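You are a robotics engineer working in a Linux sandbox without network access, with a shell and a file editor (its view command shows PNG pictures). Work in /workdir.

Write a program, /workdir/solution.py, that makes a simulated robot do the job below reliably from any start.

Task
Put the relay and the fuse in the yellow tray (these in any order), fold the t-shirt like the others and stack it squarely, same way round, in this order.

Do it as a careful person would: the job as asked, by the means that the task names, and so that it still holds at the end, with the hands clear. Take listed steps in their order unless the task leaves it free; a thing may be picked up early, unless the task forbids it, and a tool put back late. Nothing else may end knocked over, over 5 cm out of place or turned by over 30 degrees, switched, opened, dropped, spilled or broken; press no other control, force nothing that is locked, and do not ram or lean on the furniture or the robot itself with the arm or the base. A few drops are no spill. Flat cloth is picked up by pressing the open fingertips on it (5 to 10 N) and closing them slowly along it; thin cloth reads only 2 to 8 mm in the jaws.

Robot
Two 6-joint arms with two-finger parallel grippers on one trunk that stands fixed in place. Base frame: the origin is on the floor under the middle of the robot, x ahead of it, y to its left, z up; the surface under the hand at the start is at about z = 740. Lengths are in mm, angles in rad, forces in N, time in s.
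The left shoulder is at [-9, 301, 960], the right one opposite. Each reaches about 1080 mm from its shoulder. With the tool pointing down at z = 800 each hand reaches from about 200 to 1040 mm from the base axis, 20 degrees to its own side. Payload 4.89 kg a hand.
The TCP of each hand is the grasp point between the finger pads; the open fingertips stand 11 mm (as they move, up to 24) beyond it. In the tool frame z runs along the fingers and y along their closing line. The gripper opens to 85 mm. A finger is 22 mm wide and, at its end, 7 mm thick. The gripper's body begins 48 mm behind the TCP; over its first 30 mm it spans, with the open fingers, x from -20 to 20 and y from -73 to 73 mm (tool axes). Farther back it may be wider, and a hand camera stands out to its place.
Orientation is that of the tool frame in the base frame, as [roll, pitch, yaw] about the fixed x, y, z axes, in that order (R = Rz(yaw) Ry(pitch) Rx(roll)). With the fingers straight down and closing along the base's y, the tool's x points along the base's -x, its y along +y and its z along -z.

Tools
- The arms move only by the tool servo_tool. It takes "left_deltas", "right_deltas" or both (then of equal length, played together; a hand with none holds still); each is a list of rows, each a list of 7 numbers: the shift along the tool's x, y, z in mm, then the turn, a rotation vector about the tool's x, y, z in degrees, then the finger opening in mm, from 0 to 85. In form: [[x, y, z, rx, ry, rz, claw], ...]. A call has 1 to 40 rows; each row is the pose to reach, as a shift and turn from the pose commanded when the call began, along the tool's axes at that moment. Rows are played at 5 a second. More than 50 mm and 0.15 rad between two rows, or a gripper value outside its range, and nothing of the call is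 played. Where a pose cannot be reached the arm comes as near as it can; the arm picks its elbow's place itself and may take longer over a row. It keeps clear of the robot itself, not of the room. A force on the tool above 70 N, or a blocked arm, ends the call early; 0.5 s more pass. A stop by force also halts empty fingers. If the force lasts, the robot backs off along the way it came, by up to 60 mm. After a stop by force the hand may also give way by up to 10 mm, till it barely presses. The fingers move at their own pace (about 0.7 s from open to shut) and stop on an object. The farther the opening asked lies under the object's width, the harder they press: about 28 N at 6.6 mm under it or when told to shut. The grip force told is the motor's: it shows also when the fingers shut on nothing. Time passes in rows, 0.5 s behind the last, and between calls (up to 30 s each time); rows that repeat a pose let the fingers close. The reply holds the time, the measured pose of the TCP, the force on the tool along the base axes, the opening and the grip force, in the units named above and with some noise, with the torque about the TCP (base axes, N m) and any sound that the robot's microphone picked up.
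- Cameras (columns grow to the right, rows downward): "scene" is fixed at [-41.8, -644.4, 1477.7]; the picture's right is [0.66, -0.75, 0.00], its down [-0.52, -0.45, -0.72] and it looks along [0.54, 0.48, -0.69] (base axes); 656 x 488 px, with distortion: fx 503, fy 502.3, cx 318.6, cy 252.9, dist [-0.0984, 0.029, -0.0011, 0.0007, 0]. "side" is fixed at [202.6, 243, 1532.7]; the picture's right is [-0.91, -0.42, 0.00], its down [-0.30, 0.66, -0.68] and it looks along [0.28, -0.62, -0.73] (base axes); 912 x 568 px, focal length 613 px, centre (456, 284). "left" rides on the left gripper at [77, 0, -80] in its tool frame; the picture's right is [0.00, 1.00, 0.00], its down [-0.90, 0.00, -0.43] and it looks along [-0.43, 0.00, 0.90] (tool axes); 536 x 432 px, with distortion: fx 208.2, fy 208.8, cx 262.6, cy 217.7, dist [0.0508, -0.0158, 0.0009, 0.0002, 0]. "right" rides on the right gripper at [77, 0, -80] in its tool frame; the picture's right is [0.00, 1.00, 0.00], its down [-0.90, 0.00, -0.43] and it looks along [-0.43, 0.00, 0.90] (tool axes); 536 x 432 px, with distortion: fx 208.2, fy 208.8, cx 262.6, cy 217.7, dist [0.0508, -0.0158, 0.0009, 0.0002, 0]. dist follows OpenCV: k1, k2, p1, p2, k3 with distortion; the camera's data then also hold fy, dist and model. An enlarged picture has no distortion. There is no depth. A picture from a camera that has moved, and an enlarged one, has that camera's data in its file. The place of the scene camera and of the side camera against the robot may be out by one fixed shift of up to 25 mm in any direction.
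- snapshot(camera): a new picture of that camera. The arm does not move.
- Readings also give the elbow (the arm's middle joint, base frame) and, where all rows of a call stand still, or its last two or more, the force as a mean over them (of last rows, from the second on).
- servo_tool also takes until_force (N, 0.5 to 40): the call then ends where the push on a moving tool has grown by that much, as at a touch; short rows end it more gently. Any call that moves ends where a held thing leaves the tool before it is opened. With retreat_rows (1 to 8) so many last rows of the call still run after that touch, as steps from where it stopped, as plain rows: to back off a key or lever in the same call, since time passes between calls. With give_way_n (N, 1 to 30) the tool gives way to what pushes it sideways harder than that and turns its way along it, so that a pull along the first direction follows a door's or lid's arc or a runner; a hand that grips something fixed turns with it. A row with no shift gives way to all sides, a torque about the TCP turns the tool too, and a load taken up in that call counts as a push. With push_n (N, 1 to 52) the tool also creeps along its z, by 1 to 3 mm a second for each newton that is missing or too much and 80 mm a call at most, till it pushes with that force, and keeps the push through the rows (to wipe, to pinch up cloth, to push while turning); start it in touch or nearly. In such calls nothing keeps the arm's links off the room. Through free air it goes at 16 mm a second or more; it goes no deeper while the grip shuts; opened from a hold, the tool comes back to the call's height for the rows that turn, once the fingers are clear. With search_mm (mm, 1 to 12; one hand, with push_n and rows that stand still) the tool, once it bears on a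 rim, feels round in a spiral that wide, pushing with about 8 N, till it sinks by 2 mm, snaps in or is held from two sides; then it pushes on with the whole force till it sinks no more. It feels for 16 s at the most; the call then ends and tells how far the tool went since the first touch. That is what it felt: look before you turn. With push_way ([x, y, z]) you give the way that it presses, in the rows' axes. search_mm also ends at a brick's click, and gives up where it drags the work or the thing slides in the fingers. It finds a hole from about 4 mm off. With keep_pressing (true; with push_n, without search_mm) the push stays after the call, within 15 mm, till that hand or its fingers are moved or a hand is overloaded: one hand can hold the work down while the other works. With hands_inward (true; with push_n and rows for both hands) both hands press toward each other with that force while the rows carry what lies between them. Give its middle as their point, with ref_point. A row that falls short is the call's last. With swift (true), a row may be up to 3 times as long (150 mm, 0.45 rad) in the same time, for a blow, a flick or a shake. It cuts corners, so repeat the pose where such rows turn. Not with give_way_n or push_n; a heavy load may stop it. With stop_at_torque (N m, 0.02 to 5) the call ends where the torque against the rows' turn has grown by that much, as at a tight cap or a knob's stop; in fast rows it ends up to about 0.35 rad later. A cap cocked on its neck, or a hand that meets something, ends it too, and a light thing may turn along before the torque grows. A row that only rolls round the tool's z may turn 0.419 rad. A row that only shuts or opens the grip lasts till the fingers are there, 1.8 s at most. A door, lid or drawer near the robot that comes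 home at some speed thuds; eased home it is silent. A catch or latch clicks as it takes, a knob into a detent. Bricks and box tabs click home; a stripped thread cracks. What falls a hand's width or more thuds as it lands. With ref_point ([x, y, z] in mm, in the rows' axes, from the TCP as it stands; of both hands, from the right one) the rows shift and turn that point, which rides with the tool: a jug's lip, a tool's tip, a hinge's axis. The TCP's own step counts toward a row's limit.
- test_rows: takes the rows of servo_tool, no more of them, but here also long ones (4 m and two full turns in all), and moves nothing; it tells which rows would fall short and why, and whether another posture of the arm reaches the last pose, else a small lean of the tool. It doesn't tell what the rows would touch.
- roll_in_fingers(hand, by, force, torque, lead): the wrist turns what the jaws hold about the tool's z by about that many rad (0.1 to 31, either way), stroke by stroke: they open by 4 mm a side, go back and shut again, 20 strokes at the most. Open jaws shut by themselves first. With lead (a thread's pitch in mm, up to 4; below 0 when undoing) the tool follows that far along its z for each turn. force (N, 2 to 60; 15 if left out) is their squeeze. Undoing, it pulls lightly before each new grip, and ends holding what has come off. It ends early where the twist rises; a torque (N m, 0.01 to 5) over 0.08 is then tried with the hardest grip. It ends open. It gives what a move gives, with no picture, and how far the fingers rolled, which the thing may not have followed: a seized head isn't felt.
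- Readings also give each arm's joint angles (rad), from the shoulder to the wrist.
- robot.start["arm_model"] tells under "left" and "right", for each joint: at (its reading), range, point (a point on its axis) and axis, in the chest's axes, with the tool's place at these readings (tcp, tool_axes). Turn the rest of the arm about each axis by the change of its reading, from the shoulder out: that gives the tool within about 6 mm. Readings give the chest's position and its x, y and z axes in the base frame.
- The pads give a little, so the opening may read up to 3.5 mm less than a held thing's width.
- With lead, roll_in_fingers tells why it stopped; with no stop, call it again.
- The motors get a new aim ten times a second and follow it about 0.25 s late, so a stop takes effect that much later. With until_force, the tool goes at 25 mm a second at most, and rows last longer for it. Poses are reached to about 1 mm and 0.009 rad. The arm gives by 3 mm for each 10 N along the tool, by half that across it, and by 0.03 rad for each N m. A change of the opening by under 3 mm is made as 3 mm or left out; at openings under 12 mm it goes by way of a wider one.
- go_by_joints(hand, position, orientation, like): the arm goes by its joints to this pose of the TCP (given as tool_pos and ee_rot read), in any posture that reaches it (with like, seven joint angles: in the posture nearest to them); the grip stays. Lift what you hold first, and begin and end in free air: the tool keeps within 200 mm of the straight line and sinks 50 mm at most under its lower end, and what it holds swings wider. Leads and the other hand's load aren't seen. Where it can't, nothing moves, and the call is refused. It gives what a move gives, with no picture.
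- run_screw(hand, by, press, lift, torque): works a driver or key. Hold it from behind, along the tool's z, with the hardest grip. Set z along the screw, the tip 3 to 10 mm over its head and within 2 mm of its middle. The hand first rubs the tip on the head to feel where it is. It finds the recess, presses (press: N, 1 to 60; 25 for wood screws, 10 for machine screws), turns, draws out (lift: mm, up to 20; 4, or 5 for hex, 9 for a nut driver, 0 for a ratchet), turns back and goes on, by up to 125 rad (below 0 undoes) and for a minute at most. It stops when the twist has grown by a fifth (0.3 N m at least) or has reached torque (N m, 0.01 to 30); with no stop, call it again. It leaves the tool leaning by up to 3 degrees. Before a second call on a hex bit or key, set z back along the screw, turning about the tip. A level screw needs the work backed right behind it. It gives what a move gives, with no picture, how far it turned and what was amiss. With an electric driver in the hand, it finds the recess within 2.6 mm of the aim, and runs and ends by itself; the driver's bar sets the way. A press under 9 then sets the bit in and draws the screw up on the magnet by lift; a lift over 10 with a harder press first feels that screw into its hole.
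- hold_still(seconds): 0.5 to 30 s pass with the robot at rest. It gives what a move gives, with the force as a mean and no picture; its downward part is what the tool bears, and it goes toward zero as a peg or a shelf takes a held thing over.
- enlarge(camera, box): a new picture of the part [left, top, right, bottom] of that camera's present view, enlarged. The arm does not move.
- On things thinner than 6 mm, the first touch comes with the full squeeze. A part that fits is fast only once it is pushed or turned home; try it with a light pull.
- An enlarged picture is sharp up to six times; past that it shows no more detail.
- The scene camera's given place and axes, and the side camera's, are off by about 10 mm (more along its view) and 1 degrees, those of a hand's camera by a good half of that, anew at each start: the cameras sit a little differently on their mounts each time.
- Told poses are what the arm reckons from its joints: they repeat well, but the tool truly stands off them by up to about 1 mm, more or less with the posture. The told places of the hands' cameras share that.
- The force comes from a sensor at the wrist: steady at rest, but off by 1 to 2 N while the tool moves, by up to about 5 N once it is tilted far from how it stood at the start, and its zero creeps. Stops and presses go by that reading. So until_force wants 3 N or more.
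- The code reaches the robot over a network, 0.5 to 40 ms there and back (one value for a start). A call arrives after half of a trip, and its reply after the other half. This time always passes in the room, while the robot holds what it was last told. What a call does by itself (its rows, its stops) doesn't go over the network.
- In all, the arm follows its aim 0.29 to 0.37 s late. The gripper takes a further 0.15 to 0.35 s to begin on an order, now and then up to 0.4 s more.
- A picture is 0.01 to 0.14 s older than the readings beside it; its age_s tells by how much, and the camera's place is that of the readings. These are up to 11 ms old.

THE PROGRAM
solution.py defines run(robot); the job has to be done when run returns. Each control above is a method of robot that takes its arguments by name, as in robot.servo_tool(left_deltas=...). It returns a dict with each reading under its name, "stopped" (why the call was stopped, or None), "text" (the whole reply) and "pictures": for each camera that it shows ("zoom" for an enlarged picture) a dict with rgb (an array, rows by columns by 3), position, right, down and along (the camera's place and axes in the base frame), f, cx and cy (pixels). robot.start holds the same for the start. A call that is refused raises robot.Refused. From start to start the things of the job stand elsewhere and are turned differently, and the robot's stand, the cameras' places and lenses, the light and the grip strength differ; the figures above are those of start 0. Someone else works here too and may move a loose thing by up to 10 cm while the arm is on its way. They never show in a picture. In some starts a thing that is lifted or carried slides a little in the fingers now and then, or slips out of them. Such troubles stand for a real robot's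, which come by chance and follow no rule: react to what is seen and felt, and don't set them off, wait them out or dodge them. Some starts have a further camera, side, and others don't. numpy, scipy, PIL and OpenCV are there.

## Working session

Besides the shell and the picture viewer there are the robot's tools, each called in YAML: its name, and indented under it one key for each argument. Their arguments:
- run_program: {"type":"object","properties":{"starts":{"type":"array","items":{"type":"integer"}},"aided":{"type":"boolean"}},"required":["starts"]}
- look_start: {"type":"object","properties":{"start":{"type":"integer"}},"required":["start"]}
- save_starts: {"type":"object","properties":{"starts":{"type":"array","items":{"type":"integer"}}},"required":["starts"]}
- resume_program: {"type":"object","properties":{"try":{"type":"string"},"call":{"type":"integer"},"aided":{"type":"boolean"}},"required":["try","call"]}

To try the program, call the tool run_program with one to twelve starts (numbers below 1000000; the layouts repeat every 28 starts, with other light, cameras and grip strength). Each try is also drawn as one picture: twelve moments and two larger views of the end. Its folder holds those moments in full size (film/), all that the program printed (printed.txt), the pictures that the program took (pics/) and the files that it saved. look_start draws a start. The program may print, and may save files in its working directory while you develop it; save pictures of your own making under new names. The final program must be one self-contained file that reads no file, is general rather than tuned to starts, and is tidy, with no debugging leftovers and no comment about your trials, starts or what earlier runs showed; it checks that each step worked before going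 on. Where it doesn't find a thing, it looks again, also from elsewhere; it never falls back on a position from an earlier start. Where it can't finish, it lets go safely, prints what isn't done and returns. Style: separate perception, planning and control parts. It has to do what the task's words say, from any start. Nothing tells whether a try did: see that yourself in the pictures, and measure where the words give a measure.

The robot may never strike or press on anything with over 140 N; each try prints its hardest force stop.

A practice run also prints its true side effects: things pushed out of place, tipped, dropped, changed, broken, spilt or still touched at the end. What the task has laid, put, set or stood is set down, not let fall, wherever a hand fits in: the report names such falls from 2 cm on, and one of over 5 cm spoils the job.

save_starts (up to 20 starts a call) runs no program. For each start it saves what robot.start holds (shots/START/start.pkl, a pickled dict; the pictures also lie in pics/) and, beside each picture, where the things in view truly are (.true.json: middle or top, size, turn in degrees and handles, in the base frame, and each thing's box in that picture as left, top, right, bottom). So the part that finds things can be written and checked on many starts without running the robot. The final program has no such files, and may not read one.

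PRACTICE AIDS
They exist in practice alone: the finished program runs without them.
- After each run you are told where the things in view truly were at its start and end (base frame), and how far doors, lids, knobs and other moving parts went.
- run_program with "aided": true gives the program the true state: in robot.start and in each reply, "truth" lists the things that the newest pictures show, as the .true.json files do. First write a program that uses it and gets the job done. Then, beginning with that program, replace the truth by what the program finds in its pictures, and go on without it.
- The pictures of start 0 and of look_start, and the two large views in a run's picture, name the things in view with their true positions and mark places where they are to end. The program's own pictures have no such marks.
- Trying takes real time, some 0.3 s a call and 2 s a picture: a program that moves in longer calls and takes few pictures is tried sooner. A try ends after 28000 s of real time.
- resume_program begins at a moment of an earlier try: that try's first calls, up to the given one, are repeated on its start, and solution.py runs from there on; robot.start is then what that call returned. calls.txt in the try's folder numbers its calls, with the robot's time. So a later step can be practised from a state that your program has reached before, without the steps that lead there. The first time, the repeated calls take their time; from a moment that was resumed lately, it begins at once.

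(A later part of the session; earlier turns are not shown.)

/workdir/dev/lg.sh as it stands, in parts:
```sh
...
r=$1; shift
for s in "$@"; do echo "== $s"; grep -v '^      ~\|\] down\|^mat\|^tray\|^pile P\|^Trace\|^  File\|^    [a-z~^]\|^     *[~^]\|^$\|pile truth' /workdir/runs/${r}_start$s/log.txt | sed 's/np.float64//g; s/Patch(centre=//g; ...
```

View /workdir/view/a.jpg

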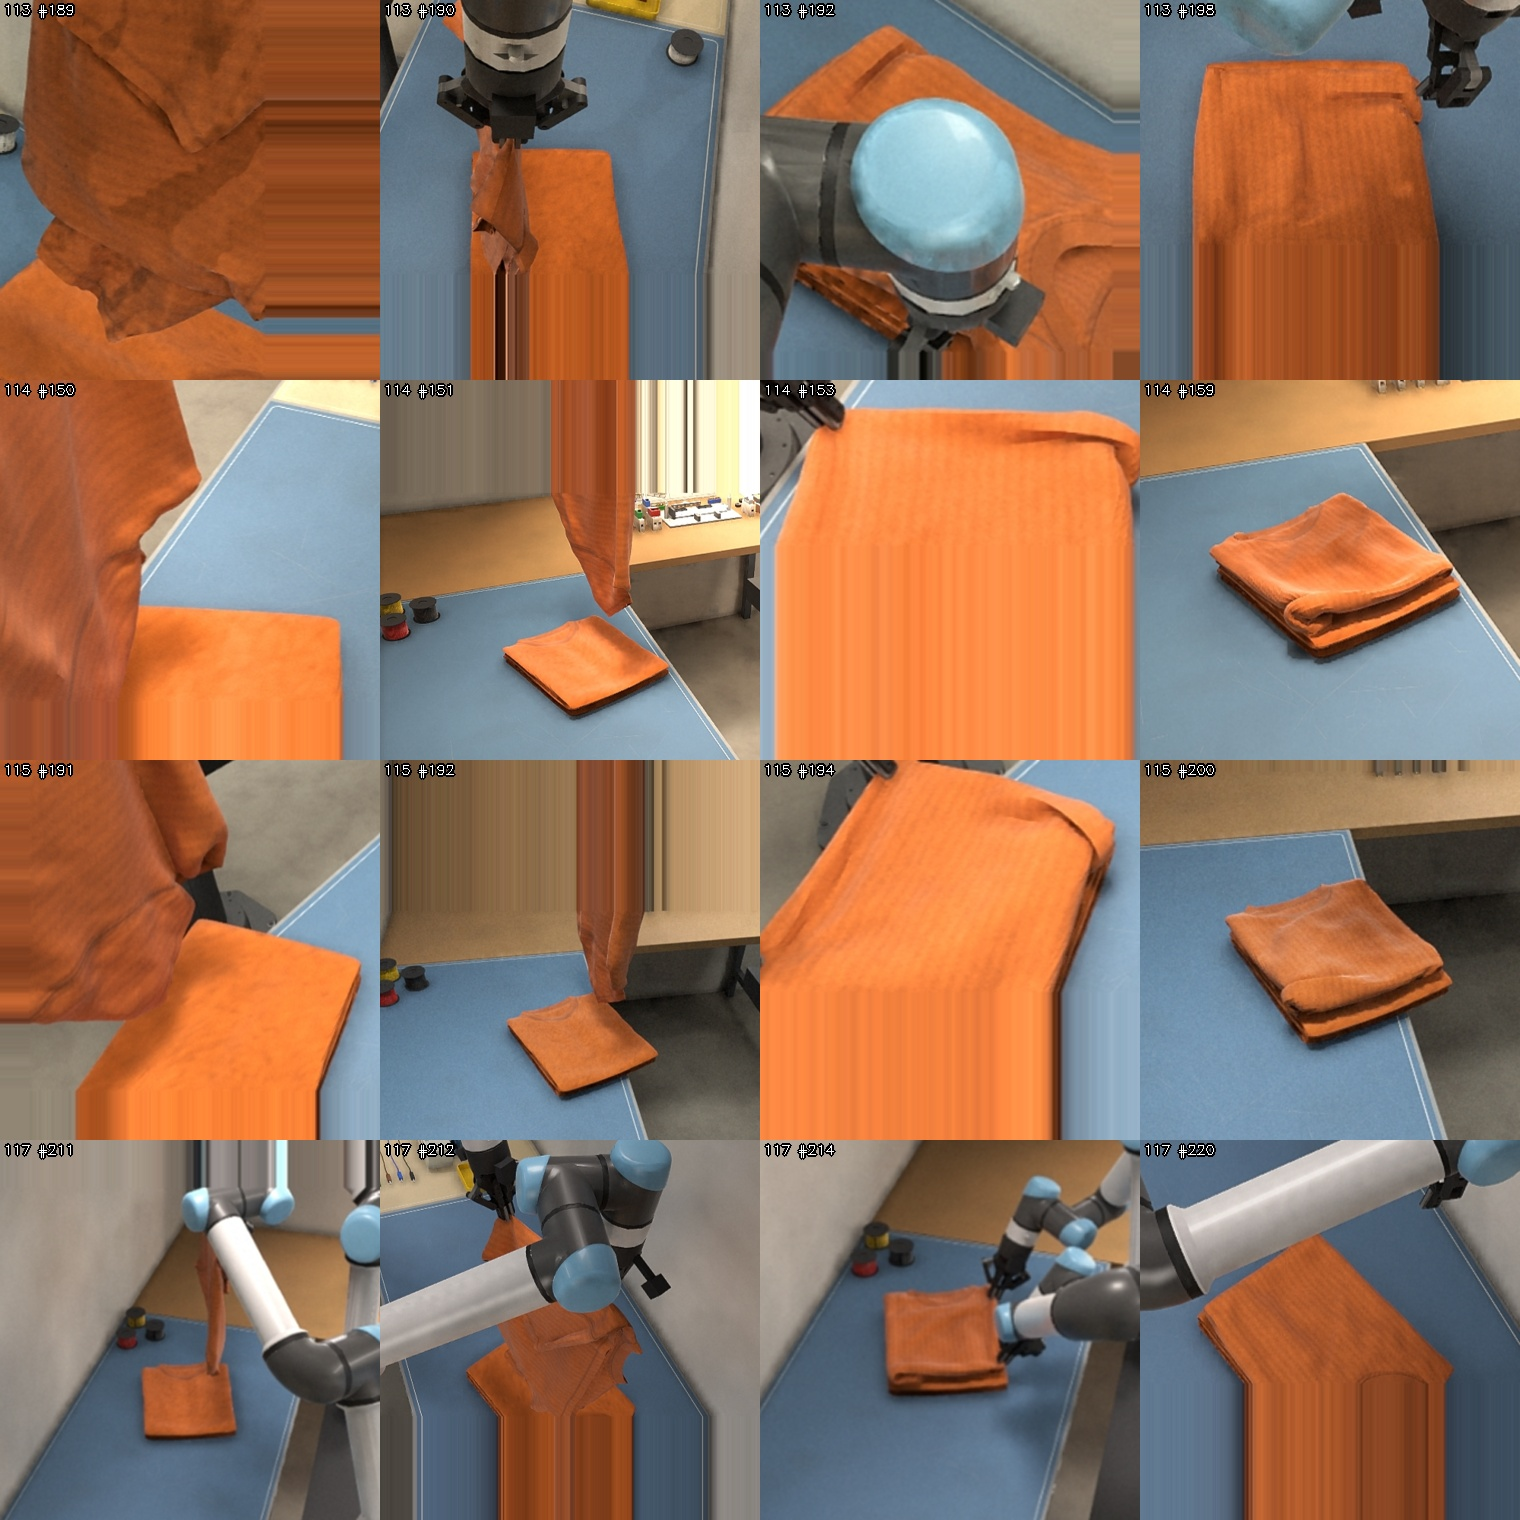

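```bash
cd /workdir; grep -h -c stacked runs/021_*/log.txt | tr '\n' ' '; echo; for s in runs/021_* runs/020_*; do echo "$s: $(grep -E 'stacked|TROUBLE|NOT DONE|END' $s/log.txt | sed 's/|.*//' | sed -E 's/\[#[0-9]+ t=([0-9]+)[^]]*real=([0-9]+)\]/[\1 \2]/' | cut -c1-70 | tr '\n' ' ')"; done; ls shots | tr '\n' ' '; ls shots/10 shots/10/pics; cat src/f_job.py
```

```text
2 3 2 2 1 2 2 3 2 3 3 1 
runs/021_start100: [439 6148] stacked [-23.6 -10.1  61.3   0.6] bulge 12 neck 0.016 creas [439 6149] TROUBLE cloth sticks out of the stack  [708 9813] stacked [-21.5  -4.9  18.6   3.1] bulge 5 neck 0.034 crease [755 10219] END  
runs/021_start101: [277 3519] stacked [ 1.6 -7.4 19.2  5.7] bulge 4 neck 0.014 crease 0.0 [277 3520] TROUBLE the shirt does not lie smooth with its collar on to [620 8598] stacked [-26.5  -4.9   9.9   5.5] bulge 5 neck 0.013 crease [620 8599] TROUBLE the shirt does not lie smooth with its collar on to [1140 15186] stacked [-22.8  -7.5  27.5   2.3] bulge 6 neck 0.019 crea [1140 15187] TROUBLE cloth sticks out of the stack  [1143 15189] NOT DONE folding and stacking the shirt: it does not come [1259 15536] END  
runs/021_start102: [328 4638] stacked [-29.6   2.7  27.2  -2. ] bulge 4 neck 0.027 crease [328 4639] TROUBLE cloth sticks out of the stack  [926 13107] stacked [-27.7   9.   31.    4.3] bulge 13 neck 0.021 crea [926 13108] TROUBLE cloth sticks out of the stack  [928 13111] NOT DONE folding and stacking the shirt: it does not come  [1045 13643] END  
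runs/021_start103: [291 3511] stacked [-21.8  -4.7   2.9   6.4] bulge 18 neck 0.032 creas [291 3513] TROUBLE cloth sticks out of the stack  [552 6736] TROUBLE the pile is not to be seen  [577 6777] TROUBLE the pile is not to be seen  [872 12050] TROUBLE the pile is not to be seen  [1112 14970] stacked [-19.4   1.2   2.8   6.4] bulge 21 neck 0.018 cre [1112 14971] TROUBLE cloth sticks out of the stack  [1115 14973] NOT DONE folding and stacking the shirt: it does not come [1183 15197] END  
runs/021_start104: [303 3614] stacked [ 1.3 -4.  19.6 10.2] bulge 4 neck 0.036 crease 0.0 [415 4415] END  
runs/021_start105: [353 5610] TROUBLE the shirt does not lie where it was laid  [673 10673] stacked [-27.7   0.1  11.8  -2.2] bulge 25 neck 0.013 crea [673 10674] TROUBLE cloth sticks out of the stack  [980 13987] stacked [-30.8   2.2  39.8  10.5] bulge 10 neck 0.028 crea [980 13989] TROUBLE cloth sticks out of the stack  [983 13992] NOT DONE folding and stacking the shirt: it does not come  [1062 14348] END  
runs/021_start106: [189 2617] TROUBLE the shirt slipped from the fingers  [516 6933] stacked [-14.7   3.7   5.9  -4.2] bulge 4 neck 0.013 crease [516 6934] TROUBLE the shirt does not lie smooth with its collar on to [819 11249] stacked [-24.4   7.8  14.   -0.2] bulge 4 neck 0.023 creas [819 11251] TROUBLE the shirt does not lie smooth with its collar on t [1038 13958] TROUBLE the shirt slipped from the fingers  [1118 14694] TROUBLE the shirt does not come open  [1120 14696] NOT DONE folding and stacking the shirt: it does not come [1156 14768] END  
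runs/021_start107: [489 6617] stacked [-14.7  -5.9  54.6  -4.7] bulge 4 neck 0.032 crease [489 6618] TROUBLE cloth sticks out of the stack  [715 9407] stacked [-26.1   5.5  33.3   0.5] bulge 8 neck 0.049 crease [715 9408] TROUBLE cloth sticks out of the stack  [974 12292] stacked [-25.9  -8.5  62.1  -2.1] bulge 4 neck 0.014 creas [974 12293] TROUBLE cloth sticks out of the stack  [977 12296] NOT DONE folding and stacking the shirt: it does not come  [1098 13094] END  
runs/021_start108: [310 3907] stacked [-24.5  -4.4   1.9   0.9] bulge 7 neck 0.045 crease [310 3908] TROUBLE the shirt does not lie smooth with its collar on to [880 12309] stacked [-25.2  -0.4   1.7  -1.9] bulge 5 neck 0.018 creas [880 12310] TROUBLE the shirt does not lie smooth with its collar on t [1118 15022] TROUBLE the shirt does not come open  [1120 15024] NOT DONE folding and stacking the shirt: it does not come [1156 15165] END  
runs/021_start109: [323 4760] TROUBLE a move was cut short: stopped in row 9 (right hand) [471 6227] stacked [-21.3  -6.6   9.7   9.8] bulge 3 neck 0.004 crease [471 6228] TROUBLE the shirt does not lie smooth with its collar on to [741 9884] stacked [-16.6  -6.6  15.1  14.1] bulge 8 neck 0.025 crease [741 9885] TROUBLE the shirt does not lie smooth with its collar on to [1147 14928] stacked [-19.5  -2.9  11.4   6.9] bulge 5 neck 0.016 crea [1147 14929] TROUBLE the shirt does not lie smooth with its collar on  [1150 14932] NOT DONE folding and stacking the shirt: it does not come [1208 15159] END  
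runs/021_start110: [346 4595] stacked [-25.5  -4.8  53.    1.1] bulge 5 neck 0.042 crease [346 4596] TROUBLE cloth sticks out of the stack  [579 7107] stacked [-30.4  -5.   13.3   0.2] bulge 5 neck 0.012 crease [579 7108] TROUBLE the shirt does not lie smooth with its collar on to [732 9878] TROUBLE the shirt slipped from the fingers  [1004 13847] stacked [-21.6  -7.5   6.4   5.4] bulge 4 neck 0.038 crea [1071 14173] END  
runs/021_start111: [56 90] NOT DONE putting the relay and the fuse in the tray: the fuse  [406 5897] TROUBLE the shirt slipped from the fingers  [599 9414] TROUBLE the shirt slipped from the fingers  [785 12585] TROUBLE the shirt slipped from the fingers  [1050 15156] stacked [-27.2  -5.6  17.6  -0.5] bulge 4 neck 0.005 crea [1050 15157] TROUBLE the shirt does not lie smooth with its collar on  [1052 15160] NOT DONE folding and stacking the shirt: it does not come [1185 15616] END  
runs/020_start0: [337 2945] stacked [-10.7  11.4  -2.3   2.8] neck 0.043 crease 0.074 0 [405 3596] TROUBLE the shirt is not to be seen  [426 3859] TROUBLE the shirt is not to be seen  
runs/020_start20: [447 4079] stacked [-8.8  0.3 -1.5  0.7] neck 0.042 crease 0.080 0.002 
runs/020_start21: [168 1455] TROUBLE a move was cut short: out of reach  [201 1834] TROUBLE a move was cut short: stopped in row 10 (right hand [238 2452] TROUBLE a move was cut short: stopped in row 3 (left hand): [280 2851] TROUBLE a move was cut short: stopped in row 8 (right hand) 
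runs/020_start4: [299 2418] stacked [-16.9  -4.8  60.6  -4.6] neck 0.038 crease 0.075 0 [299 2419] TROUBLE cloth sticks out of the stack  
runs/020_start7: [257 1987] stacked [-10.2  -1.3   1.6   1.9] neck 0.040 crease 0.035 0 [329 2569] TROUBLE no end of the shirt lies free  [363 2944] TROUBLE a move was cut short: stopped in row 8 (left hand): [450 4030] TROUBLE a move was cut short: stopped in row 10 (right hand 
runs/020_start9: [221 1979] TROUBLE a move was cut short: out of reach  
0 1 10 11 12 13 14 15 16 17 18 19 2 20 21 22 23 24 25 26 27 3 4 5 6 7 8 9 shots/10:
pics
start.pkl

shots/10/pics:
000_left.json
000_left.png
000_left.true.json
000_right.json
000_right.png
000_right.true.json
000_scene.json
000_scene.png
000_scene.true.json
000_side.json
000_side.png
000_side.true.json


# ======================================================================================
# Control: the job
# ======================================================================================
class Bench:
    """What is known of the work place, and the looking that it takes."""

    def __init__(self, hands):
        self.hands, self.arms = hands, hands.arms
        self.mat = self.tray = self.pile = self.floor = None
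        self.views = []

    @property
    def near(self):
        return self.mat.centre[0] - self.mat.length / 2

    def room(self, xy):
        """How much room spots of the table have to the things that stand on it."""
        return np.minimum(self.floor(xy), self.tray.outside(xy))

    def parked(self, hand, farther=0.0):
        y = SIDE[hand] * (max(420, SIDE[hand] * self.mat.centre[1] + 520) + farther)
        return pose((430, y), 1200, 0, self.hands.pose[hand][GAP])

    def travel(self, goals, height=900.0, then=()):
        """Takes hands up and over to their goals; an idle hand that is in the way steps aside."""
        hands, best = self.hands, None
        raised = {h: shifted(p, max(0, height - p[2])) for h, p in hands.pose.items()}
        paths = {h: [raised[h]] + list(w) for h, w in goals.items()}
        plans = [[paths]]
        for farther in (0.0, 280.0):
            both = {h: [raised[h], self.parked(h, farther)] for h in HANDS if h not in goals and raised[h][GAP] > 20 and self.mat}
            both.update(paths)
            plans += [[both]] + [[{h: w} for h, w in order] for order in itertools.permutations(both.items())]
        for hand, other in itertools.permutations(HANDS):
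            if raised[hand][GAP] > 20 and self.mat:
                low = shifted(self.parked(hand), raised[hand][2] - 1200)
                for way_out in ([shifted(raised[hand], xy=low[:2])], [raised[hand], low]):
                    plans.append([{hand: way_out + [self.parked(hand)]}] + [{h: w} for h, w in (
                        (other, paths.get(other)), (hand, goals.get(hand))) if w])
        for plan in plans:
            start, room = dict(hands.pose), np.inf
            for leg in plan:
                room = min(room, hands.room(leg, start))
                start.update({h: w[-1] for h, w in leg.items()})
            if best is None or room > best[0] + 5:
                best = room, plan
            if room > 15:
                break
        hands.move(*best[1], *then)

    def survey(self, spread=0.0):
        """Pictures of the whole mat from both hands."""
        spots = {h: self.mat.centre + vec(-30, SIDE[h] * (300 + spread)) for h in HANDS}
        self.travel({h: [lookout(self.arms[h], vec(xy[0], np.clip(xy[1], *sorted((-50 * SIDE[h], 900 * SIDE[h])))), 660)]
                     for h, xy in spots.items()})
        self.views = [self.hands.look(h) for h in HANDS]
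        return self.views

    def explore(self):
        """Finds the mat, the tray and the pile."""
        views = self.hands.first_views
        for lean in (0.0, -15.0, 15.0):
            self.hands.move({h: [pose(p[:2], 1260, 0, 85, (lean, 0))] for h, p in self.hands.pose.items()})
            views = views + [self.hands.look(h) for h in HANDS]
            self.mat = find_mat(views)
            if self.mat:
                break
        else:
            raise Trouble('the mat is not to be seen')
        for spread in (0.0, 150.0, -100.0):
            views = views + self.survey(spread)
            self.mat = find_mat(views)
            self.tray = find_tray(views[2:], self.mat)
            self.pile = find_pile(views[-2:], self.mat)
            if self.tray and self.pile:
                self.hands.wall = self.mat.centre[0] + self.mat.length / 2 + 10
                return
        raise Trouble('the tray or the pile is not to be seen')

    def map_floor(self):
        """Notes where the table is free, and where the pile lies."""
        views = self.survey()
        self.tray = find_tray(views, self.mat) or self.tray
        self.floor = Floor(views, self.mat, self.tray)
        self.pile = find_pile(views, self.mat, self.pile) or self.pile

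    def overlook(self, points, z, among=HANDS):
        """A picture of these points from above, and the hand that took it."""
        _, goal, hand = max((overlook(self.arms[h], points, z, self.hands.wall) + (h,) for h in among), key=lambda o: o[0])
        goals, other = {hand: [goal]}, self.hands.pose[OTHER[hand]]
        if norm(other[:2] - points.mean(0)) < 480:
            goals[OTHER[hand]] = [shifted(self.parked(OTHER[hand]), gap=85)]
        self.travel(goals, 880)
        return self.hands.look(hand), hand

    def withdraw(self):
        """Opens the hands where they are and raises them clear of the table."""
        hands = self.hands
        hands.grip(HANDS, max(30, *(p[GAP] for p in hands.pose.values())))
        self.travel({h: [shifted(p, max(0, 1000 - p[2]))] for h, p in hands.pose.items()})

    def hand_for(self, *spots):
        """The hand that reaches these spots more easily."""
        return min(HANDS, key=lambda h: max(abs(norm(xy - self.arms[h].base[:2]) - 600) for xy in spots))


class Parts:
    """Puts the small parts in the tray."""
    NAMES = ('relay', 'fuse')

    def __init__(self, bench):
        self.bench, self.hands = bench, bench.hands
        self.seen, self.mistaken = {}, []

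    def candidates(self, view, name):
        """What may be a part in a picture; the relay's white label is not the fuse."""
        found = find_parts(view, name, self.bench.mat)
        relays = find_parts(view, 'relay', self.bench.mat)[:1] if name == 'fuse' and found else []
        return [f for f in found if all(norm(f[1].centre - relay.centre) > 22 for _, relay in relays)]

    def record(self, views, names=NAMES):
        """Records where these pictures show the parts; the clearest sight of each counts."""
        for name in names:
            found = [(flaw + 0.25 * sum(norm(box.centre - xy) < 40 for xy in self.mistaken), box)
                     for view in views for flaw, box in self.candidates(view, name)]
            flaw, box = min(found, key=lambda f: f[0], default=(np.inf, None))
            self.seen[name] = box if flaw < 0.8 else None

    def stowed(self, name):
        return self.seen[name] is not None and self.bench.tray.outside(self.seen[name].centre) < -8

    def find(self, name):
        """Looks over the mat, then along its edges from outside."""
        bench, mat = self.bench, self.bench.mat
        if self.seen[name] is None:
            self.record(bench.survey(), [name])
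        for ahead, left in ((-1, 0.75), (-1, 0.3), (-0.2, 1.05), (-0.3, 0.4), (-1, -0.2), (0.3, 0.6)):
            if self.seen[name] is not None:
                return
            xy = mat.point(ahead * (mat.length / 2 + 20), left * mat.width / 2)
            hand = bench.hand_for(xy)
            with suppress(Trouble):
                bench.travel({hand: [camera_pose(bench.arms[hand], xy, TABLE + 380, bench.arms[hand].heading(xy))]})
                self.record([self.hands.look(hand)], [name])
        if self.seen[name] is None:
            raise Trouble('the %s is not to be seen' % name)

    def sight(self, view, name, around):
        """The part in a picture, and the tray too if that shows."""
        self.bench.tray = find_tray([view], self.bench.mat) or self.bench.tray
        found = [box for _, box in self.candidates(view, name) if norm(box.centre - around) < 150]
        self.seen[name] = found[0] if found else None
        if not found:
            self.mistaken.append(around)
            raise Trouble('the %s is no longer where it was' % name)
        return found[0]

    def pick(self, hand, name):
        hands, arm, part = self.hands, self.hands.arms[hand], self.seen[name]
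        for _ in range(4):
            eye = 2 * part.centre - self.bench.mat.nearest(part.centre, 40 if name == 'fuse' else 0)
            self.bench.travel({hand: [camera_pose(arm, eye, TABLE + 250, arm.heading(eye))]}, 860)
            part, before = self.sight(hands.look(hand), name, part.centre), part
            if norm(part.centre - before.centre) > 35:
                continue
            others = [self.bench.tray] + [box for n, box in self.seen.items() if n != name and box is not None]
            grasp = part_grasp(arm, part, name == 'relay' or part.length > 1.6 * part.width, others)
            hands.move({hand: [shifted(grasp, 62)]})
            view = hands.look(hand)
            if occupied(view, part.centre) or norm(self.sight(view, name, part.centre).centre - part.centre) < 14:
                break
            part = self.seen[name]
        else:
            raise Trouble('the %s does not stay put' % name)
        hands.move({hand: [grasp]}, speed=140)
        hands.grip([hand], 10)
        if hands.gap(hand) < 14:
            raise Trouble('the %s is not in the fingers' % name)

    def place(self, hand, name):
        hands, arm = self.hands, self.hands.arms[hand]
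        low = hands.pose[hand]
        for height in (45, 45, 17):
            tray = self.bench.tray
            slots = [tray.point(s * 0.21 * tray.length, 0) for s in (1, -1)]
            other = next((self.seen[n] for n in self.NAMES if n != name and self.stowed(n)), None)
            slot = max(slots, key=lambda xy: xy[0] if other is None else norm(xy - other.centre))
            goal = pose(slot, low[2] + height, nearest_yaw(arm, slot, tray.angle + 90), low[GAP])
            if height == 17:
                hands.move({hand: [goal]}, speed=120)
            elif norm(goal[:2] - hands.pose[hand][:2]) > 12:
                self.bench.travel({hand: [goal]}, goal[2] + 14 * (other is not None))
                self.bench.tray = find_tray([hands.look(hand)], self.bench.mat) or tray
            if hands.gap(hand) < 14:
                raise Trouble('the %s slipped out' % name)
        hands.touch_down(hand, 20, 4)
        hands.grip([hand], hands.gap(hand) + 18)
        hands.move({hand: [shifted(hands.pose[hand], 75)]}, speed=250)

    def check(self, hand):
        tray, arm = self.bench.tray, self.hands.arms[hand]
        self.bench.travel({hand: [lookout(arm, tray.centre, 380, arm.heading(tray.centre))]}, 840)
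        view, before = self.hands.look(hand), dict(self.seen)
        self.bench.tray = find_tray([view], self.bench.mat) or tray
        self.record([view])
        return before

    def stow_all(self):
        self.record(self.bench.views)
        self.stow_rest()

    def confirm(self):
        """Looks into the tray once more and puts back what has left it."""
        self.check(self.bench.hand_for(self.bench.tray.centre))
        self.stow_rest()

    def stow_rest(self):
        for _ in range(8):
            name = next((n for n in self.NAMES if not self.stowed(n)), None)
            if name is None:
                return
            self.find(name)
            if self.stowed(name):
                continue
            hand = self.bench.hand_for(self.seen[name].centre, self.bench.tray.centre)
            try:
                self.pick(hand, name)
                self.place(hand, name)
            except Trouble as trouble:
                print('Trying again: %s.' % trouble)
                self.let_go(hand)
            before = self.check(hand)
            self.seen.update({n: box for n, box in before.items() if n != name and self.seen[n] is None})
        if not all(self.stowed(n) for n in self.NAMES):
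            raise Trouble('the relay or the fuse is not in the tray')

    def let_go(self, hand):
        """Sets down whatever the hand still holds and opens it."""
        hands = self.hands
        if hands.pose[hand][GAP] < 20:
            if hands.gap(hand) > 14:
                hands.touch_down(hand, min(95, hands.pose[hand][2] - TABLE - 20), 4)
            hands.grip([hand], min(85, hands.gap(hand) + 25))


class Tray:
    """Sets the tray aside to make room for the shirt, and back."""

    def __init__(self, bench):
        self.bench, self.hands, self.arm = bench, bench.hands, bench.arms['left']
        self.home = None

    def sight(self):
        bench = self.bench
        for distance in (330, 560):
            xy = bench.tray.centre
            bench.travel({'left': [lookout(self.arm, xy, distance, self.arm.heading(xy))]}, 860)
            tray = find_tray([self.hands.look('left')], bench.mat)
            if tray:
                bench.tray = tray
                return tray
        raise Trouble('the tray is not to be seen')

    def carry(self, goal):
        """Pinches a wall of the tray and takes it to a goal, just clear of the table."""
        hands = self.hands
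        for _ in range(4):
            tray = self.bench.tray
            if norm(tray.centre - goal.centre) < 22 and abs(wrap(tray.angle - goal.angle, 180)) < 12:
                return
            course = tray_course(self.arm, tray, goal)
            self.bench.travel({'left': [shifted(course[0], 90)]}, 860, [({'left': [shifted(course[0], 24)]}, 250)])
            if not hands.touch_down('left', 25, 6):
                hands.grip(['left'], 0)
                note('tray held', 'side')
                if hands.gap('left') > 0.5:
                    with suppress(Trouble):
                        hands.move({'left': [shifted(p, 6, 0) for p in course] + [shifted(course[-1], gap=0)]}, speed=160)
                        self.bench.tray = goal
                note('tray set', 'side')
                hands.grip(['left'], 30)
            hands.move({'left': [shifted(hands.pose['left'], 90)]}, speed=250)
            self.sight()
            note('tray %s' % (self.bench.tray,))
        raise Trouble('the tray does not get to its place')

    def set_aside(self):
        self.bench.map_floor()
        tray = self.sight()
        berth = tray_berth(self.arm, tray, self.bench.mat, self.bench.floor)
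        note('berth %s' % (berth,))
        if tray.corners()[:, 1].min() < min(310, berth.corners()[:, 1].min() - 50):
            self.home = tray
            self.carry(berth)

    def put_back(self):
        if self.home:
            self.sight()
            self.carry(self.home)


class Pile:
    """Slides the pile of folded shirts to where the work needs it, and back."""

    def __init__(self, bench):
        self.bench, self.hands, self.level = bench, bench.hands, PILE_TOP
        view = self.sight()
        pile = collar_first(view, bench.pile)
        self.home = bench.pile = find_pile([view], bench.mat, pile) or pile

    def sight(self):
        """Finds the pile anew. Returns the picture."""
        bench = self.bench
        for margin in (60, 200, 330):
            box = bench.pile._replace(length=PACKET[0] + margin, width=PACKET[1] + margin)
            view, _ = bench.overlook(box.corners(), self.level, ['right'])
            pile = find_pile([view], bench.mat, bench.pile, self.level)
            if pile:
                moved, bench.pile = norm(pile.centre - box.centre), pile
                if moved < margin / 2 + 15:
                    return view
        raise Trouble('the pile is not to be seen')

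    def slide(self, strain, room=None):
        """Pushes the pile as long as that lowers a strain."""
        bench, hands = self.bench, self.hands
        pushes = Pushes(hands.arms['right'], bench.mat, room or bench.room)
        self.sight()
        for _ in range(9):
            push = pushes.best(bench.pile, strain)
            if push is None:
                break
            course, expected = pushes.course(bench.pile, *push)
            note('push %s -> %s' % (push, expected))
            try:
                bench.travel({'right': [shifted(course[0], 125)]}, 890, [({'right': course[:1]}, 220)])
                bench.pile = expected
                hands.move(({'right': course[1:-1]}, 120), ({'right': [course[-1], shifted(course[-1], 110)]}, 260))
            except Trouble as trouble:
                print('Looking at the pile again: %s.' % trouble)
            self.sight()
            note('pile %s' % (bench.pile,), pile=True)
        note('strain %.0f' % strain(np.array([complex(*bench.pile.centre)]), np.radians([bench.pile.angle]))[0])

    def off_home(self, centres, angles):
        return abs(centres - complex(*self.home.centre)) + 3 * abs(wrap(np.degrees(angles) - self.home.angle))

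    def clear_lane(self, y, room):
        """Slides the pile aside till all of it lies to the right of a line. Tells whether there was need to."""
        def strain(centres, angles):
            reach = abs(np.sin(angles)) * PACKET[0] / 2 + abs(np.cos(angles)) * PACKET[1] / 2
            return np.maximum(0, centres.imag + reach - y) + 0.1 * self.off_home(centres, angles)

        needed = self.bench.pile.corners()[:, 1].max() > y + 8
        if needed:
            self.slide(strain, room)
        return needed

    def put_back(self):
        self.slide(self.off_home)
        pile = self.bench.pile
        if norm(pile.centre - self.home.centre) > 40 or abs(wrap(pile.angle - self.home.angle)) > 20:
            raise Trouble('the pile is not back in its place')
```

```bash
cd /workdir; cat src/c_kin.py src/d_plan.py src/e_ctl.py
```

```text
# ======================================================================================
# Planning: arm geometry and paths
# ======================================================================================
# A hand's pose is [x, y, z, yaw, lean x, lean y, gap]. At yaw 0 the fingers close along y; the
# lean is the level direction in which the fingers point, scaled by their angle from straight down.
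YAW, LEAN, GAP = 3, slice(4, 6), 6
FINGERS_DOWN = np.diag([-1.0, 1.0, -1.0])


def pose(xy, z, yaw, gap, lean=(0.0, 0.0)):
    return vec(xy[0], xy[1], z, yaw, lean[0], lean[1], gap)


def shifted(p, dz=0.0, gap=None, xy=None):
    q = p.copy()
    q[2] += dz
    if gap is not None:
        q[GAP] = gap
    if xy is not None:
        q[:2] = xy
    return q


def lean_rotation(lean):
    return Rotation.from_rotvec(np.c_[lean[:, 1], -lean[:, 0], np.zeros(len(lean))], degrees=True)


def tool_axes(poses):
    spin = Rotation.from_rotvec(np.outer(poses[:, YAW], UP), degrees=True)
    return (lean_rotation(poses[:, LEAN]) * spin).as_matrix() @ FINGERS_DOWN


def fingertip(gap):
    """How far the fingertips stand beyond the TCP."""
    return 24.0 - 13.0 * (gap / 85.0) ** 2


class Arm:
    """Closed-form geometry of one arm."""
    UPPER, FORE, OFFSET, WRIST, HAND = 425.0, 392.0, 134.0, 100.0, 242.0
    NEAREST, FARTHEST, SPIN = 245.0, 797.0, 163.0
    RADII = vec(62, 60, 45, 44, 44, 44, 22, 16, 16)

    def __init__(self, name, start):
        self.name, self.side = name, SIDE[name]
        self.base = vec(*start['chest position']) + start['arm_model'][name]['point'][0]

    def heading(self, point):
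        d = point[..., :2] - self.base[:2]
        return angle_of(d) + self.side * np.degrees(np.arcsin(np.minimum(1, self.OFFSET / norm(d, axis=-1))))

    def wrist(self, points, pointing):
        """The wrist's two joints, the arm's level direction and the link between the joints."""
        outer = points - self.HAND * pointing
        a = np.radians(self.heading(outer))
        ahead = np.stack([np.cos(a), np.sin(a), 0 * a], -1)
        link = unit(np.cross(pointing, np.cross(UP, ahead)))
        return outer - self.WRIST * link, outer, ahead, link

    def stretch(self, points, lean):
        """Distance from the shoulder to the wrist."""
        tilt = np.radians(norm(lean, axis=-1, keepdims=True))
        pointing = np.concatenate([unit(lean) * np.sin(tilt), -np.cos(tilt)], -1)
        inner, _, ahead, _ = self.wrist(points, pointing)
        d = inner - self.base
        out = (d * ahead).sum(-1)
        return np.where((out < 120) & (d[..., 2] < 350), out, np.hypot(out, d[..., 2]))

    def leaned(self, poses):
        """The poses with as much more lean along the arm as it takes to reach them."""
        extra = np.arange(-50.0, 101.0, 2.0)
        a = np.radians(self.heading(poses))
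        ahead = np.c_[np.cos(a), np.sin(a)]
        leans = poses[:, None, LEAN] + extra[:, None] * ahead[:, None]
        length = self.stretch(poses[:, None, :3], leans)
        miss = np.maximum(np.maximum(length - self.FARTHEST, self.NEAREST - length) - 0.01, 0)
        out = poses.copy()
        out[:, LEAN] = leans[np.arange(len(poses)), np.argmin(10 * miss + abs(extra), 1)]
        return out

    def shape(self, poses):
        """Room left to the arm's limits at each pose, and its links as line segments."""
        axes, p = tool_axes(poses), poses[:, :3]
        x, y, z = axes[..., 0], axes[..., 1], axes[..., 2]
        inner, outer, ahead, link = self.wrist(p, z)
        out, rise = ((inner - self.base) * ahead).sum(1), inner[:, 2] - self.base[2]
        length = np.hypot(out, rise)
        bend = np.clip((self.UPPER ** 2 + length ** 2 - self.FORE ** 2) / (2 * self.UPPER * length), -1, 1)
        lift = (np.arctan2(rise, out) + np.arccos(bend))[:, None]
        elbow = self.base + self.UPPER * (np.cos(lift) * ahead + np.sin(lift) * UP)
        inward = -self.side * np.cross(UP, ahead)
        spin = np.degrees(np.arctan2(-(y * link).sum(1), -(x * link).sum(1)))
        turned = poses[:, YAW] - angle_of(ahead)
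        spin = turned + wrap(spin - turned)
        back = elbow + 138 * inward
        trunk = np.maximum(self.side * back[:, 1] - 170, back[:, 0] - 60)
        room = np.min([self.FARTHEST + 8 - length, length - self.NEAREST + 30, 3 * (self.SPIN - abs(spin)), trunk], 0)
        half = poses[:, GAP, None]
        links = [(self.base + 138 * inward, back), (back, elbow), (elbow, inner - 127 * inward),
                 (inner - 165 * inward, inner - 30 * inward), (inner - 30 * link, outer - 30 * link),
                 (outer - 25 * z, p - 85 * z), (p + 77 * x - 12 * y - 90 * z, p + 77 * x + 12 * y - 90 * z)]
        links += [(p + s * (0.3 * half + 30) * y - 45 * z, p + s * (half / 2 + 2) * y + 6 * z) for s in (1, -1)]
        return room, np.stack([np.stack(ends, 1) for ends in links], 1)

    def pose_of(self, position, axes, gap):
        pointing = axes[:, 2]
        lean = unit(pointing[:2]) * np.degrees(np.arctan2(norm(pointing[:2]), -pointing[2]))
        level = lean_rotation(lean[None]).as_matrix()[0].T @ axes @ FINGERS_DOWN
        heading = self.heading(position - self.HAND * pointing)
        return pose(position, position[2], heading + wrap(angle_of(level[:, 0]) - heading), gap, lean)


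def link_distance(first, second):
    """Least gap between the links of two arms, pose by pose."""
    a, b = first[:, :, None], second[:, None]
    u, v, w = a[..., 1, :] - a[..., 0, :], b[..., 1, :] - b[..., 0, :], a[..., 0, :] - b[..., 0, :]
    uu, uv, vv, uw, vw = ((i * j).sum(-1) for i, j in ((u, u), (u, v), (v, v), (u, w), (v, w)))
    s = np.clip((uv * vw - vv * uw) / (uu * vv - uv * uv + 1e-6), 0, 1)
    t = np.clip((uv * s + vw) / vv, 0, 1)
    s = np.clip((uv * t - uw) / uu, 0, 1)
    gaps = norm(w + s[..., None] * u - t[..., None] * v, axis=-1) - Arm.RADII[:, None] - Arm.RADII
    return gaps.min((1, 2))


def wall_room(links, wall):
    """Room between an arm and the wall behind the table, pose by pose."""
    return wall - 10 - (links[..., 0].max(2) + Arm.RADII).max(1)


def own_room(arm, poses, wall):
    """Room to an arm's limits, to the table and to the wall, pose by pose; and the arm's links."""
    room, links = arm.shape(poses)
    low = (links[:, 2:7, :, 2].min(2) - Arm.RADII[2:7]).min(1) - TABLE - 22
    return np.min([room + 40 * (room > 0), 3 * low, 2 * wall_room(links, wall)], 0), links


def spare_room(arms, paths, wall):
    """Least room to any limit or to the other arm along paths of equal length; below 0 is no good."""
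    (room_l, links_l), (room_r, links_r) = (own_room(arms[h], paths[h], wall) for h in HANDS)
    return min(room_l.min(), room_r.min(), link_distance(links_l, links_r).min() - 25)


def densify(arms, waypoints, step=12.0):
    """Closely spaced, reachable poses through waypoints that both hands pass together."""
    count = max(len(w) for w in waypoints.values())
    full = {h: np.array(list(w) + [w[-1]] * (count - len(w))) for h, w in waypoints.items()}
    scale = vec(1, 1, 1, 4, 4, 4, 0.3)
    lengths = np.max([norm(np.diff(w, axis=0) * scale, axis=1) for w in full.values()], 0)
    marks = [i + np.arange(n) / n for i, n in enumerate(np.maximum(1, np.ceil(lengths / step)).astype(int))]
    marks = np.concatenate(marks + [[count - 1]])
    return {h: arms[h].leaned(np.stack([np.interp(marks, np.arange(count), c) for c in w.T], 1))
            for h, w in full.items()}


def timed(paths, speed, turn_rate=95.0, ramp=0.5):
    """Poses a fifth of a second apart along dense paths, easing in and out."""
    spans = np.max([np.maximum(norm(np.diff(p[:, :3], axis=0), axis=1) / speed,
                               norm(np.diff(p[:, 3:6], axis=0), axis=1) / turn_rate) for p in paths.values()], 0)
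    clock = np.r_[0, np.cumsum(np.maximum(spans, 1e-4))]
    count = max(1, int(np.ceil((clock[-1] + min(ramp, clock[-1])) / 0.2)))
    middles = (np.arange(count) + 0.5) * 0.2
    pace = np.minimum(1, np.minimum(middles, middles[::-1]) / ramp)
    marks = np.cumsum(pace) / pace.sum() * clock[-1]
    return {h: np.stack([np.interp(marks, clock, c) for c in p.T], 1) for h, p in paths.items()}



# ======================================================================================
# Planning: where the hands go
# ======================================================================================
CAMERA = vec(77, 0, -80)
CAMERA_AXES = np.array([[0, 1, 0], [-0.903, 0, -0.43], [-0.43, 0, 0.903]])


def camera_pose(arm, xy, z, yaw=0.0, lean=0.0, gap=85.0):
    """The pose that puts a hand's camera at a place; it then looks along yaw, 25 degrees more than lean from down."""
    p = pose(xy, z, yaw, gap, lean * way(yaw))
    p[:3] -= tool_axes(p[None])[0] @ CAMERA
    return p


def lookout(arm, xy, distance, yaw=0.0):
    """The pose in reach from which a hand's camera looks most steeply at a spot on the table."""
    for slant in range(10, 70, 4):
        eye = xy - distance * np.sin(np.radians(slant)) * way(yaw)
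        p = camera_pose(arm, eye, TABLE + distance * np.cos(np.radians(slant)), yaw, slant - 14.0)
        if p[0] < 330 or arm.stretch(p[:3], p[LEAN]) < arm.FARTHEST - 10:
            break
    return p


def overlook(arm, points, z, wall):
    """The pose from which a hand's camera sees these points best, past its fingers; and how good that is."""
    centre = points.mean(0)
    heading = arm.heading(centre)
    turn, lean, back, height = (a.ravel() for a in np.meshgrid(
        (-90, -45, 0, 45, 90), np.arange(-30, 31, 10), np.arange(-60, 301, 60), (380, 450, 520, 600)))
    eyes = np.c_[centre - np.outer(back, way(heading)), z + height]
    poses = np.c_[eyes, heading + turn, np.outer(lean, way(heading)), np.full(len(turn), 85.0)]
    axes = tool_axes(poses)
    poses[:, :3] -= axes @ CAMERA
    seen = (np.c_[points, np.full(len(points), z)] - eyes[:, None]) @ axes @ CAMERA_AXES.T
    x, y = np.moveaxis(seen[..., :2] / np.maximum(seen[..., 2:], 1), -1, 0)
    hidden = np.maximum(np.max([abs(x) - 1.15, y - 0.19, -0.97 - y], 0).max(1), 0)
    room, links = arm.shape(poses)
    score = -900 * hidden - abs(back) / 4 - height / 10 - abs(turn) / 5 - abs(lean) / 4
    score -= 1000 * ((room < 12) | (wall_room(links, wall) < 10) | (arm.stretch(poses[:, :3], poses[:, LEAN]) < arm.NEAREST))
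    return score.max(), poses[np.argmax(score)]


def nearest_yaw(arm, xy, closing, prefer=0.0):
    """The yaw that closes the fingers along a direction, nearest to the preferred turn of the wrist."""
    middle = arm.heading(xy) + prefer
    return middle + wrap(closing - 90 - middle, 180)


def part_grasp(arm, part, square, neighbours):
    """A grasp across a small part that keeps the fingers away from what stands near it."""
    options = []
    for turn in (0, 90) if square else range(0, 180, 15):
        closing = part.angle + 90 + turn
        span = part.width if turn == 0 or not square else part.length
        p = pose(part.centre, TABLE + 27, nearest_yaw(arm, part.centre, closing), min(85, span + 26))
        fingers = part.centre + np.outer([-1.4, -1, 1, 1.4], way(closing)) * (p[GAP] / 2 + 5)
        free = min([n.outside(fingers).min() for n in neighbours] + [30])
        options.append((free - abs(p[YAW] - arm.heading(p)) / 20 - span / 2, p))
    return max(options, key=lambda o: o[0])[1]


def stages(start, goal, count):
    """So many places of a rectangle on the straight way to a goal, turning as little as its shape allows."""
    turn = wrap(goal.angle - start.angle, 180)
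    return [start._replace(centre=start.centre + k * (goal.centre - start.centre), angle=start.angle + k * turn)
            for k in np.linspace(0, 1, count)]


def tray_berth(arm, tray, mat, room):
    """The place farthest to the left to which the tray can be carried, to stand along the mat's edge."""
    rim = tray.local(along_outline(tray.corners(), 20.0)[0])
    least = min(18.0, room(tray.points(rim)).min() - 2)
    corner = mat.point(-mat.length / 2, mat.width / 2)
    spots = Chart(corner + (110, -70), corner + (520, 80), 10.0).xy.reshape(-1, 2)
    spots = spots[abs(norm(spots - (0, tray.width / 2) - arm.base[:2], axis=1) - 640) < 265]
    for xy in spots[np.argsort(0.06 * abs(spots[:, 0] - tray.centre[0]) - spots[:, 1])]:
        goal = tray._replace(centre=xy, angle=0.0)
        if room(goal.points(rim)).min() > 18 and all(room(s.points(rim)).min() > least for s in stages(tray, goal, 8)):
            return goal
    return tray


def tray_course(arm, tray, goal):
    """The poses by which a hand on the middle of a long wall takes the tray to a goal."""
    options = []
    for side in (1, -1):
        places = stages(tray, goal, 7)
        spots = np.array([p.point(0, side * (p.width / 2 - 3)) for p in places])
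        yaws = nearest_yaw(arm, spots[3], places[3].angle + 90) + vec(*(p.angle - places[3].angle for p in places))
        strain = np.maximum(0, abs(norm(spots - arm.base[:2], axis=1) - 640) - 270).max()
        options.append((10 * strain + spots[:, 1].max(), [pose(xy, TABLE + 33, yaw, 38) for xy, yaw in zip(spots, yaws)]))
    return min(options, key=lambda o: o[0])[1]


def plane(z):
    """Level points from complex numbers."""
    return np.stack([z.real, z.imag], -1)


class Pushes:
    """The pushes that slide the pile: open fingers bear on an edge; off its middle they turn the pile too."""
    GYRATION = 140.0

    def __init__(self, arm, mat, room):
        self.arm, self.mat, self.room = arm, mat, room
        side, share = (a.ravel() for a in np.meshgrid(np.arange(4), np.linspace(-1, 1, 7)))
        depth, half = vec(*PACKET)[side % 2] / 2, vec(*PACKET)[1 - side % 2] / 2 - 60
        travel = np.arange(0.0, 346, 15)
        self.normal = 1j ** side
        self.contact = self.normal * (depth + 11 + 1j * share * half)
        self.turn = np.outer(share * half / self.GYRATION ** 2, travel)
        self.shift = -self.normal[:, None] * travel * np.exp(0.5j * self.turn) * np.sinc(self.turn / 2 / np.pi)
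        box = Patch(vec(0, 0), 0.0, *PACKET).corners()
        self.border = np.vstack([box, along_outline(box, 62.0)[0]]) @ (1, 1j)

    def leeway(self, centres, angles):
        """How far the pile is from what it must not touch, and from tipping off the table."""
        room = self.room(plane(centres[..., None] + np.exp(1j * angles)[..., None] * self.border)).min(-1)
        near, right = self.mat.corners().min(0)
        return np.min([room - 18, centres.real - near - 65, centres.imag - right - 30], 0)

    def expand(self, centres, angles, least):
        """The pile's poses along every push from these, and which of them can be had."""
        frames = np.exp(1j * angles)[:, None, None]
        centres, angles = centres[:, None, None] + frames * self.shift, angles[:, None, None] + self.turn
        hands = centres + np.exp(1j * angles) * self.contact[:, None]
        hands[..., :1] += 30 * frames * self.normal[:, None]
        fingers = hands[..., None] + (1j * np.exp(1j * angles) * self.normal[:, None])[..., None] * vec(-50, 0, 50)
        out = abs(hands - complex(*self.arm.base[:2]))
        good = (self.leeway(centres, angles) > least) & (self.room(plane(fingers)).min(-1) > 22) & (out > 362) & (out < 915)
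        return centres, angles, np.logical_and.accumulate(good, -1) & (np.arange(good.shape[-1]) > 0)

    def best(self, pile, strain):
        """The first of the pushes that lower a strain most, as (push, steps); None if none pays."""
        centres, angles = np.array([complex(*pile.centre)]), np.radians([pile.angle])
        least = min(0.0, self.leeway(centres, angles)[0] - 5)
        spent, firsts, best = np.zeros(1), None, (strain(centres, angles)[0], None)
        for _ in range(4):
            centres, angles, good = self.expand(centres, angles, least)
            if not good.any():
                break
            origin, push, steps = np.nonzero(good)
            centres, angles, spent = centres[good], angles[good], spent[origin] + 7 + steps / 4
            firsts = np.c_[push, steps] if firsts is None else firsts[origin]
            cost = spent + strain(centres, angles)
            order = np.argsort(cost)[:30000]
            if cost[order[0]] < best[0]:
                best = cost[order[0]], firsts[order[0]]
            cells = np.round(np.c_[plane(centres[order]) / 45, angles[order] / 0.25])
            keep = order[np.sort(np.unique(cells, axis=0, return_index=True)[1])[:260]]
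            centres, angles, spent, firsts = centres[keep], angles[keep], spent[keep], firsts[keep]
        return best[1]

    def course(self, pile, push, steps):
        """The hand's poses before, along and after a push, and where the pile should then be."""
        frame, turns = np.exp(1j * np.radians(pile.angle)), self.turn[push, :steps + 1]
        centres = complex(*pile.centre) + frame * self.shift[push, :steps + 1]
        spots = plane(centres + frame * np.exp(1j * turns) * self.contact[push])
        normals = plane(frame * np.exp(1j * turns) * self.normal[push])
        spots = np.vstack([spots[0] + 30 * normals[0], spots, spots[-1] + 20 * normals[-1]])
        yaws = angle_of(-normals[0]) + np.degrees(np.r_[0, turns, turns[-1]])
        spins = yaws - self.arm.heading(spots)
        yaws += min(range(-540, 541, 180), key=lambda turn: abs(spins + turn).max() + 12 * (turn % 360 > 0))
        return [pose(xy, TABLE + 17, yaw, 85) for xy, yaw in zip(spots, yaws)], \
            pile._replace(centre=plane(centres[-1]), angle=pile.angle + np.degrees(turns[-1]))


# ======================================================================================
# Control: hands and eyes
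# ======================================================================================
class Hands:
    """Moves both hands and keeps track of where they were told to be."""

    def __init__(self, robot):
        self.robot, self.reading = robot, robot.start
        self.arms = {h: Arm(h, robot.start) for h in HANDS}
        self.pose = {h: self.measured(h, min(85.0, robot.start[h + '_finger_gap'])) for h in HANDS}
        self.mounts, self.wall = {h: [] for h in HANDS}, np.inf
        self.first_views = [self.view_of(h, robot.start['pictures'][h]) for h in HANDS]

    def measured(self, hand, gap):
        axes = Rotation.from_euler('xyz', self.reading[hand + '_ee_rot']).as_matrix()
        return self.arms[hand].pose_of(vec(*self.reading[hand + '_tool_pos']), axes, gap)

    def gap(self, hand):
        return self.reading[hand + '_finger_gap']

    def force(self, hand):
        return vec(*self.reading[hand + '_contact_force'])

    def play(self, rows, **options):
        """Plays poses at five a second. Returns why the robot stopped early, or None."""
        count = len(next(iter(rows.values())))
        for first in range(0, count, 40):
            arguments, swift = dict(options), False
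            for hand, poses in rows.items():
                poses = np.vstack([self.pose[hand], poses[first:first + 40]])
                axes = tool_axes(poses)
                turns = Rotation.from_matrix(axes[0].T @ axes)
                swift |= norm(np.diff(poses[:, :3], axis=0), axis=1).max() > 49
                swift |= (turns[:-1].inv() * turns[1:]).magnitude().max() > 0.147
                arguments[hand + '_deltas'] = np.c_[(poses[1:, :3] - poses[0, :3]) @ axes[0],
                                                    turns[1:].as_rotvec(degrees=True), poses[1:, GAP]].tolist()
            if swift:
                arguments['swift'] = True
            try:
                self.reading = self.robot.servo_tool(**arguments)
            except self.robot.Refused as refusal:
                return str(refusal)
            why = self.reading['stopped'] or ('out of reach' if 'out of reach' in self.reading['text'] else None)
            for hand, poses in rows.items():
                goal = poses[first:first + 40][-1]
                gap = goal[GAP] if not why or self.pose[hand][GAP] == goal[GAP] else np.clip(self.gap(hand), 0, 85)
                seen = self.measured(hand, gap)
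                self.pose[hand] = seen if why or norm(seen[:3] - goal[:3]) > 15 else goal.copy()
            if why:
                return why
        return None

    def run(self, *stages):
        """Plays stages of rows as one move; a hand that a stage leaves out holds still in it."""
        last = dict(self.pose)
        rows = {h: [] for stage in stages for h in stage}
        for stage in stages:
            count = len(next(iter(stage.values())))
            for hand in rows:
                rows[hand] += list(stage.get(hand, [last[hand]] * count))
                last[hand] = rows[hand][-1]
        why = self.play({h: np.array(r) for h, r in rows.items()})
        if why:
            raise Trouble('a move was cut short: %s' % why)

    def room(self, goals, start=None):
        start = start or self.pose
        dense = densify(self.arms, {h: [start[h]] + list(goals.get(h, [])) for h in HANDS}, 30.0)
        return spare_room(self.arms, {h: p[1:] if len(p) > 1 else p for h, p in dense.items()}, self.wall)

    def move(self, *legs, speed=650.0):
        """Moves through waypoints. A leg is a dict of them by hand, or such a dict and its own speed."""
        start, stages = dict(self.pose), []
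        for leg in legs:
            goals, pace = leg if isinstance(leg, tuple) else (leg, speed)
            if self.room(goals, start) < -12:
                raise Trouble('the arms have no room for a move')
            stages.append(timed(densify(self.arms, {h: [start[h]] + list(w) for h, w in goals.items()}), pace))
            start.update({h: rows[-1] for h, rows in stages[-1].items()})
        self.run(*stages)

    def grip(self, hands, gap):
        self.run({h: [shifted(self.pose[h], 0.1 * k, gap) for k in range(1, 7)] for h in hands})

    def touch_down(self, hand, depth, force):
        """Lowers a hand slowly till it bears on something. Tells whether it did."""
        rows = [shifted(self.pose[hand], -dz) for dz in np.arange(2.5, depth + 1, 2.5)]
        return self.play({hand: np.array(rows)}, until_force=force) is not None

    def wait(self, seconds):
        self.reading = self.robot.hold_still(seconds=seconds)

    def view_of(self, hand, picture):
        if len(self.mounts[hand]) < 5 and self.gap(hand) > 84.5 and 'dist' in picture:
            error = View(picture).mount_error()
            self.mounts[hand] += [] if error is None else [error]
        return View(picture, np.median(self.mounts[hand] or [np.zeros(4)], 0))

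    def look(self, hand):
        return self.view_of(hand, self.robot.snapshot(camera=hand)['pictures'][hand])

    def look_closely(self, hand, view, corners, z):
        """An enlarged picture of the part of a hand's present view that holds these points."""
        u, v = view.project(corners, z)
        rows, columns = view.kind.shape
        box = np.clip([u.min(), v.min(), u.max(), v.max()], 0, [columns, rows] * 2).astype(int)
        if min(box[2:] - box[:2]) < 20:
            return view
        return self.view_of(hand, self.robot.enlarge(camera=hand, box=box.tolist())['pictures']['zoom'])
```

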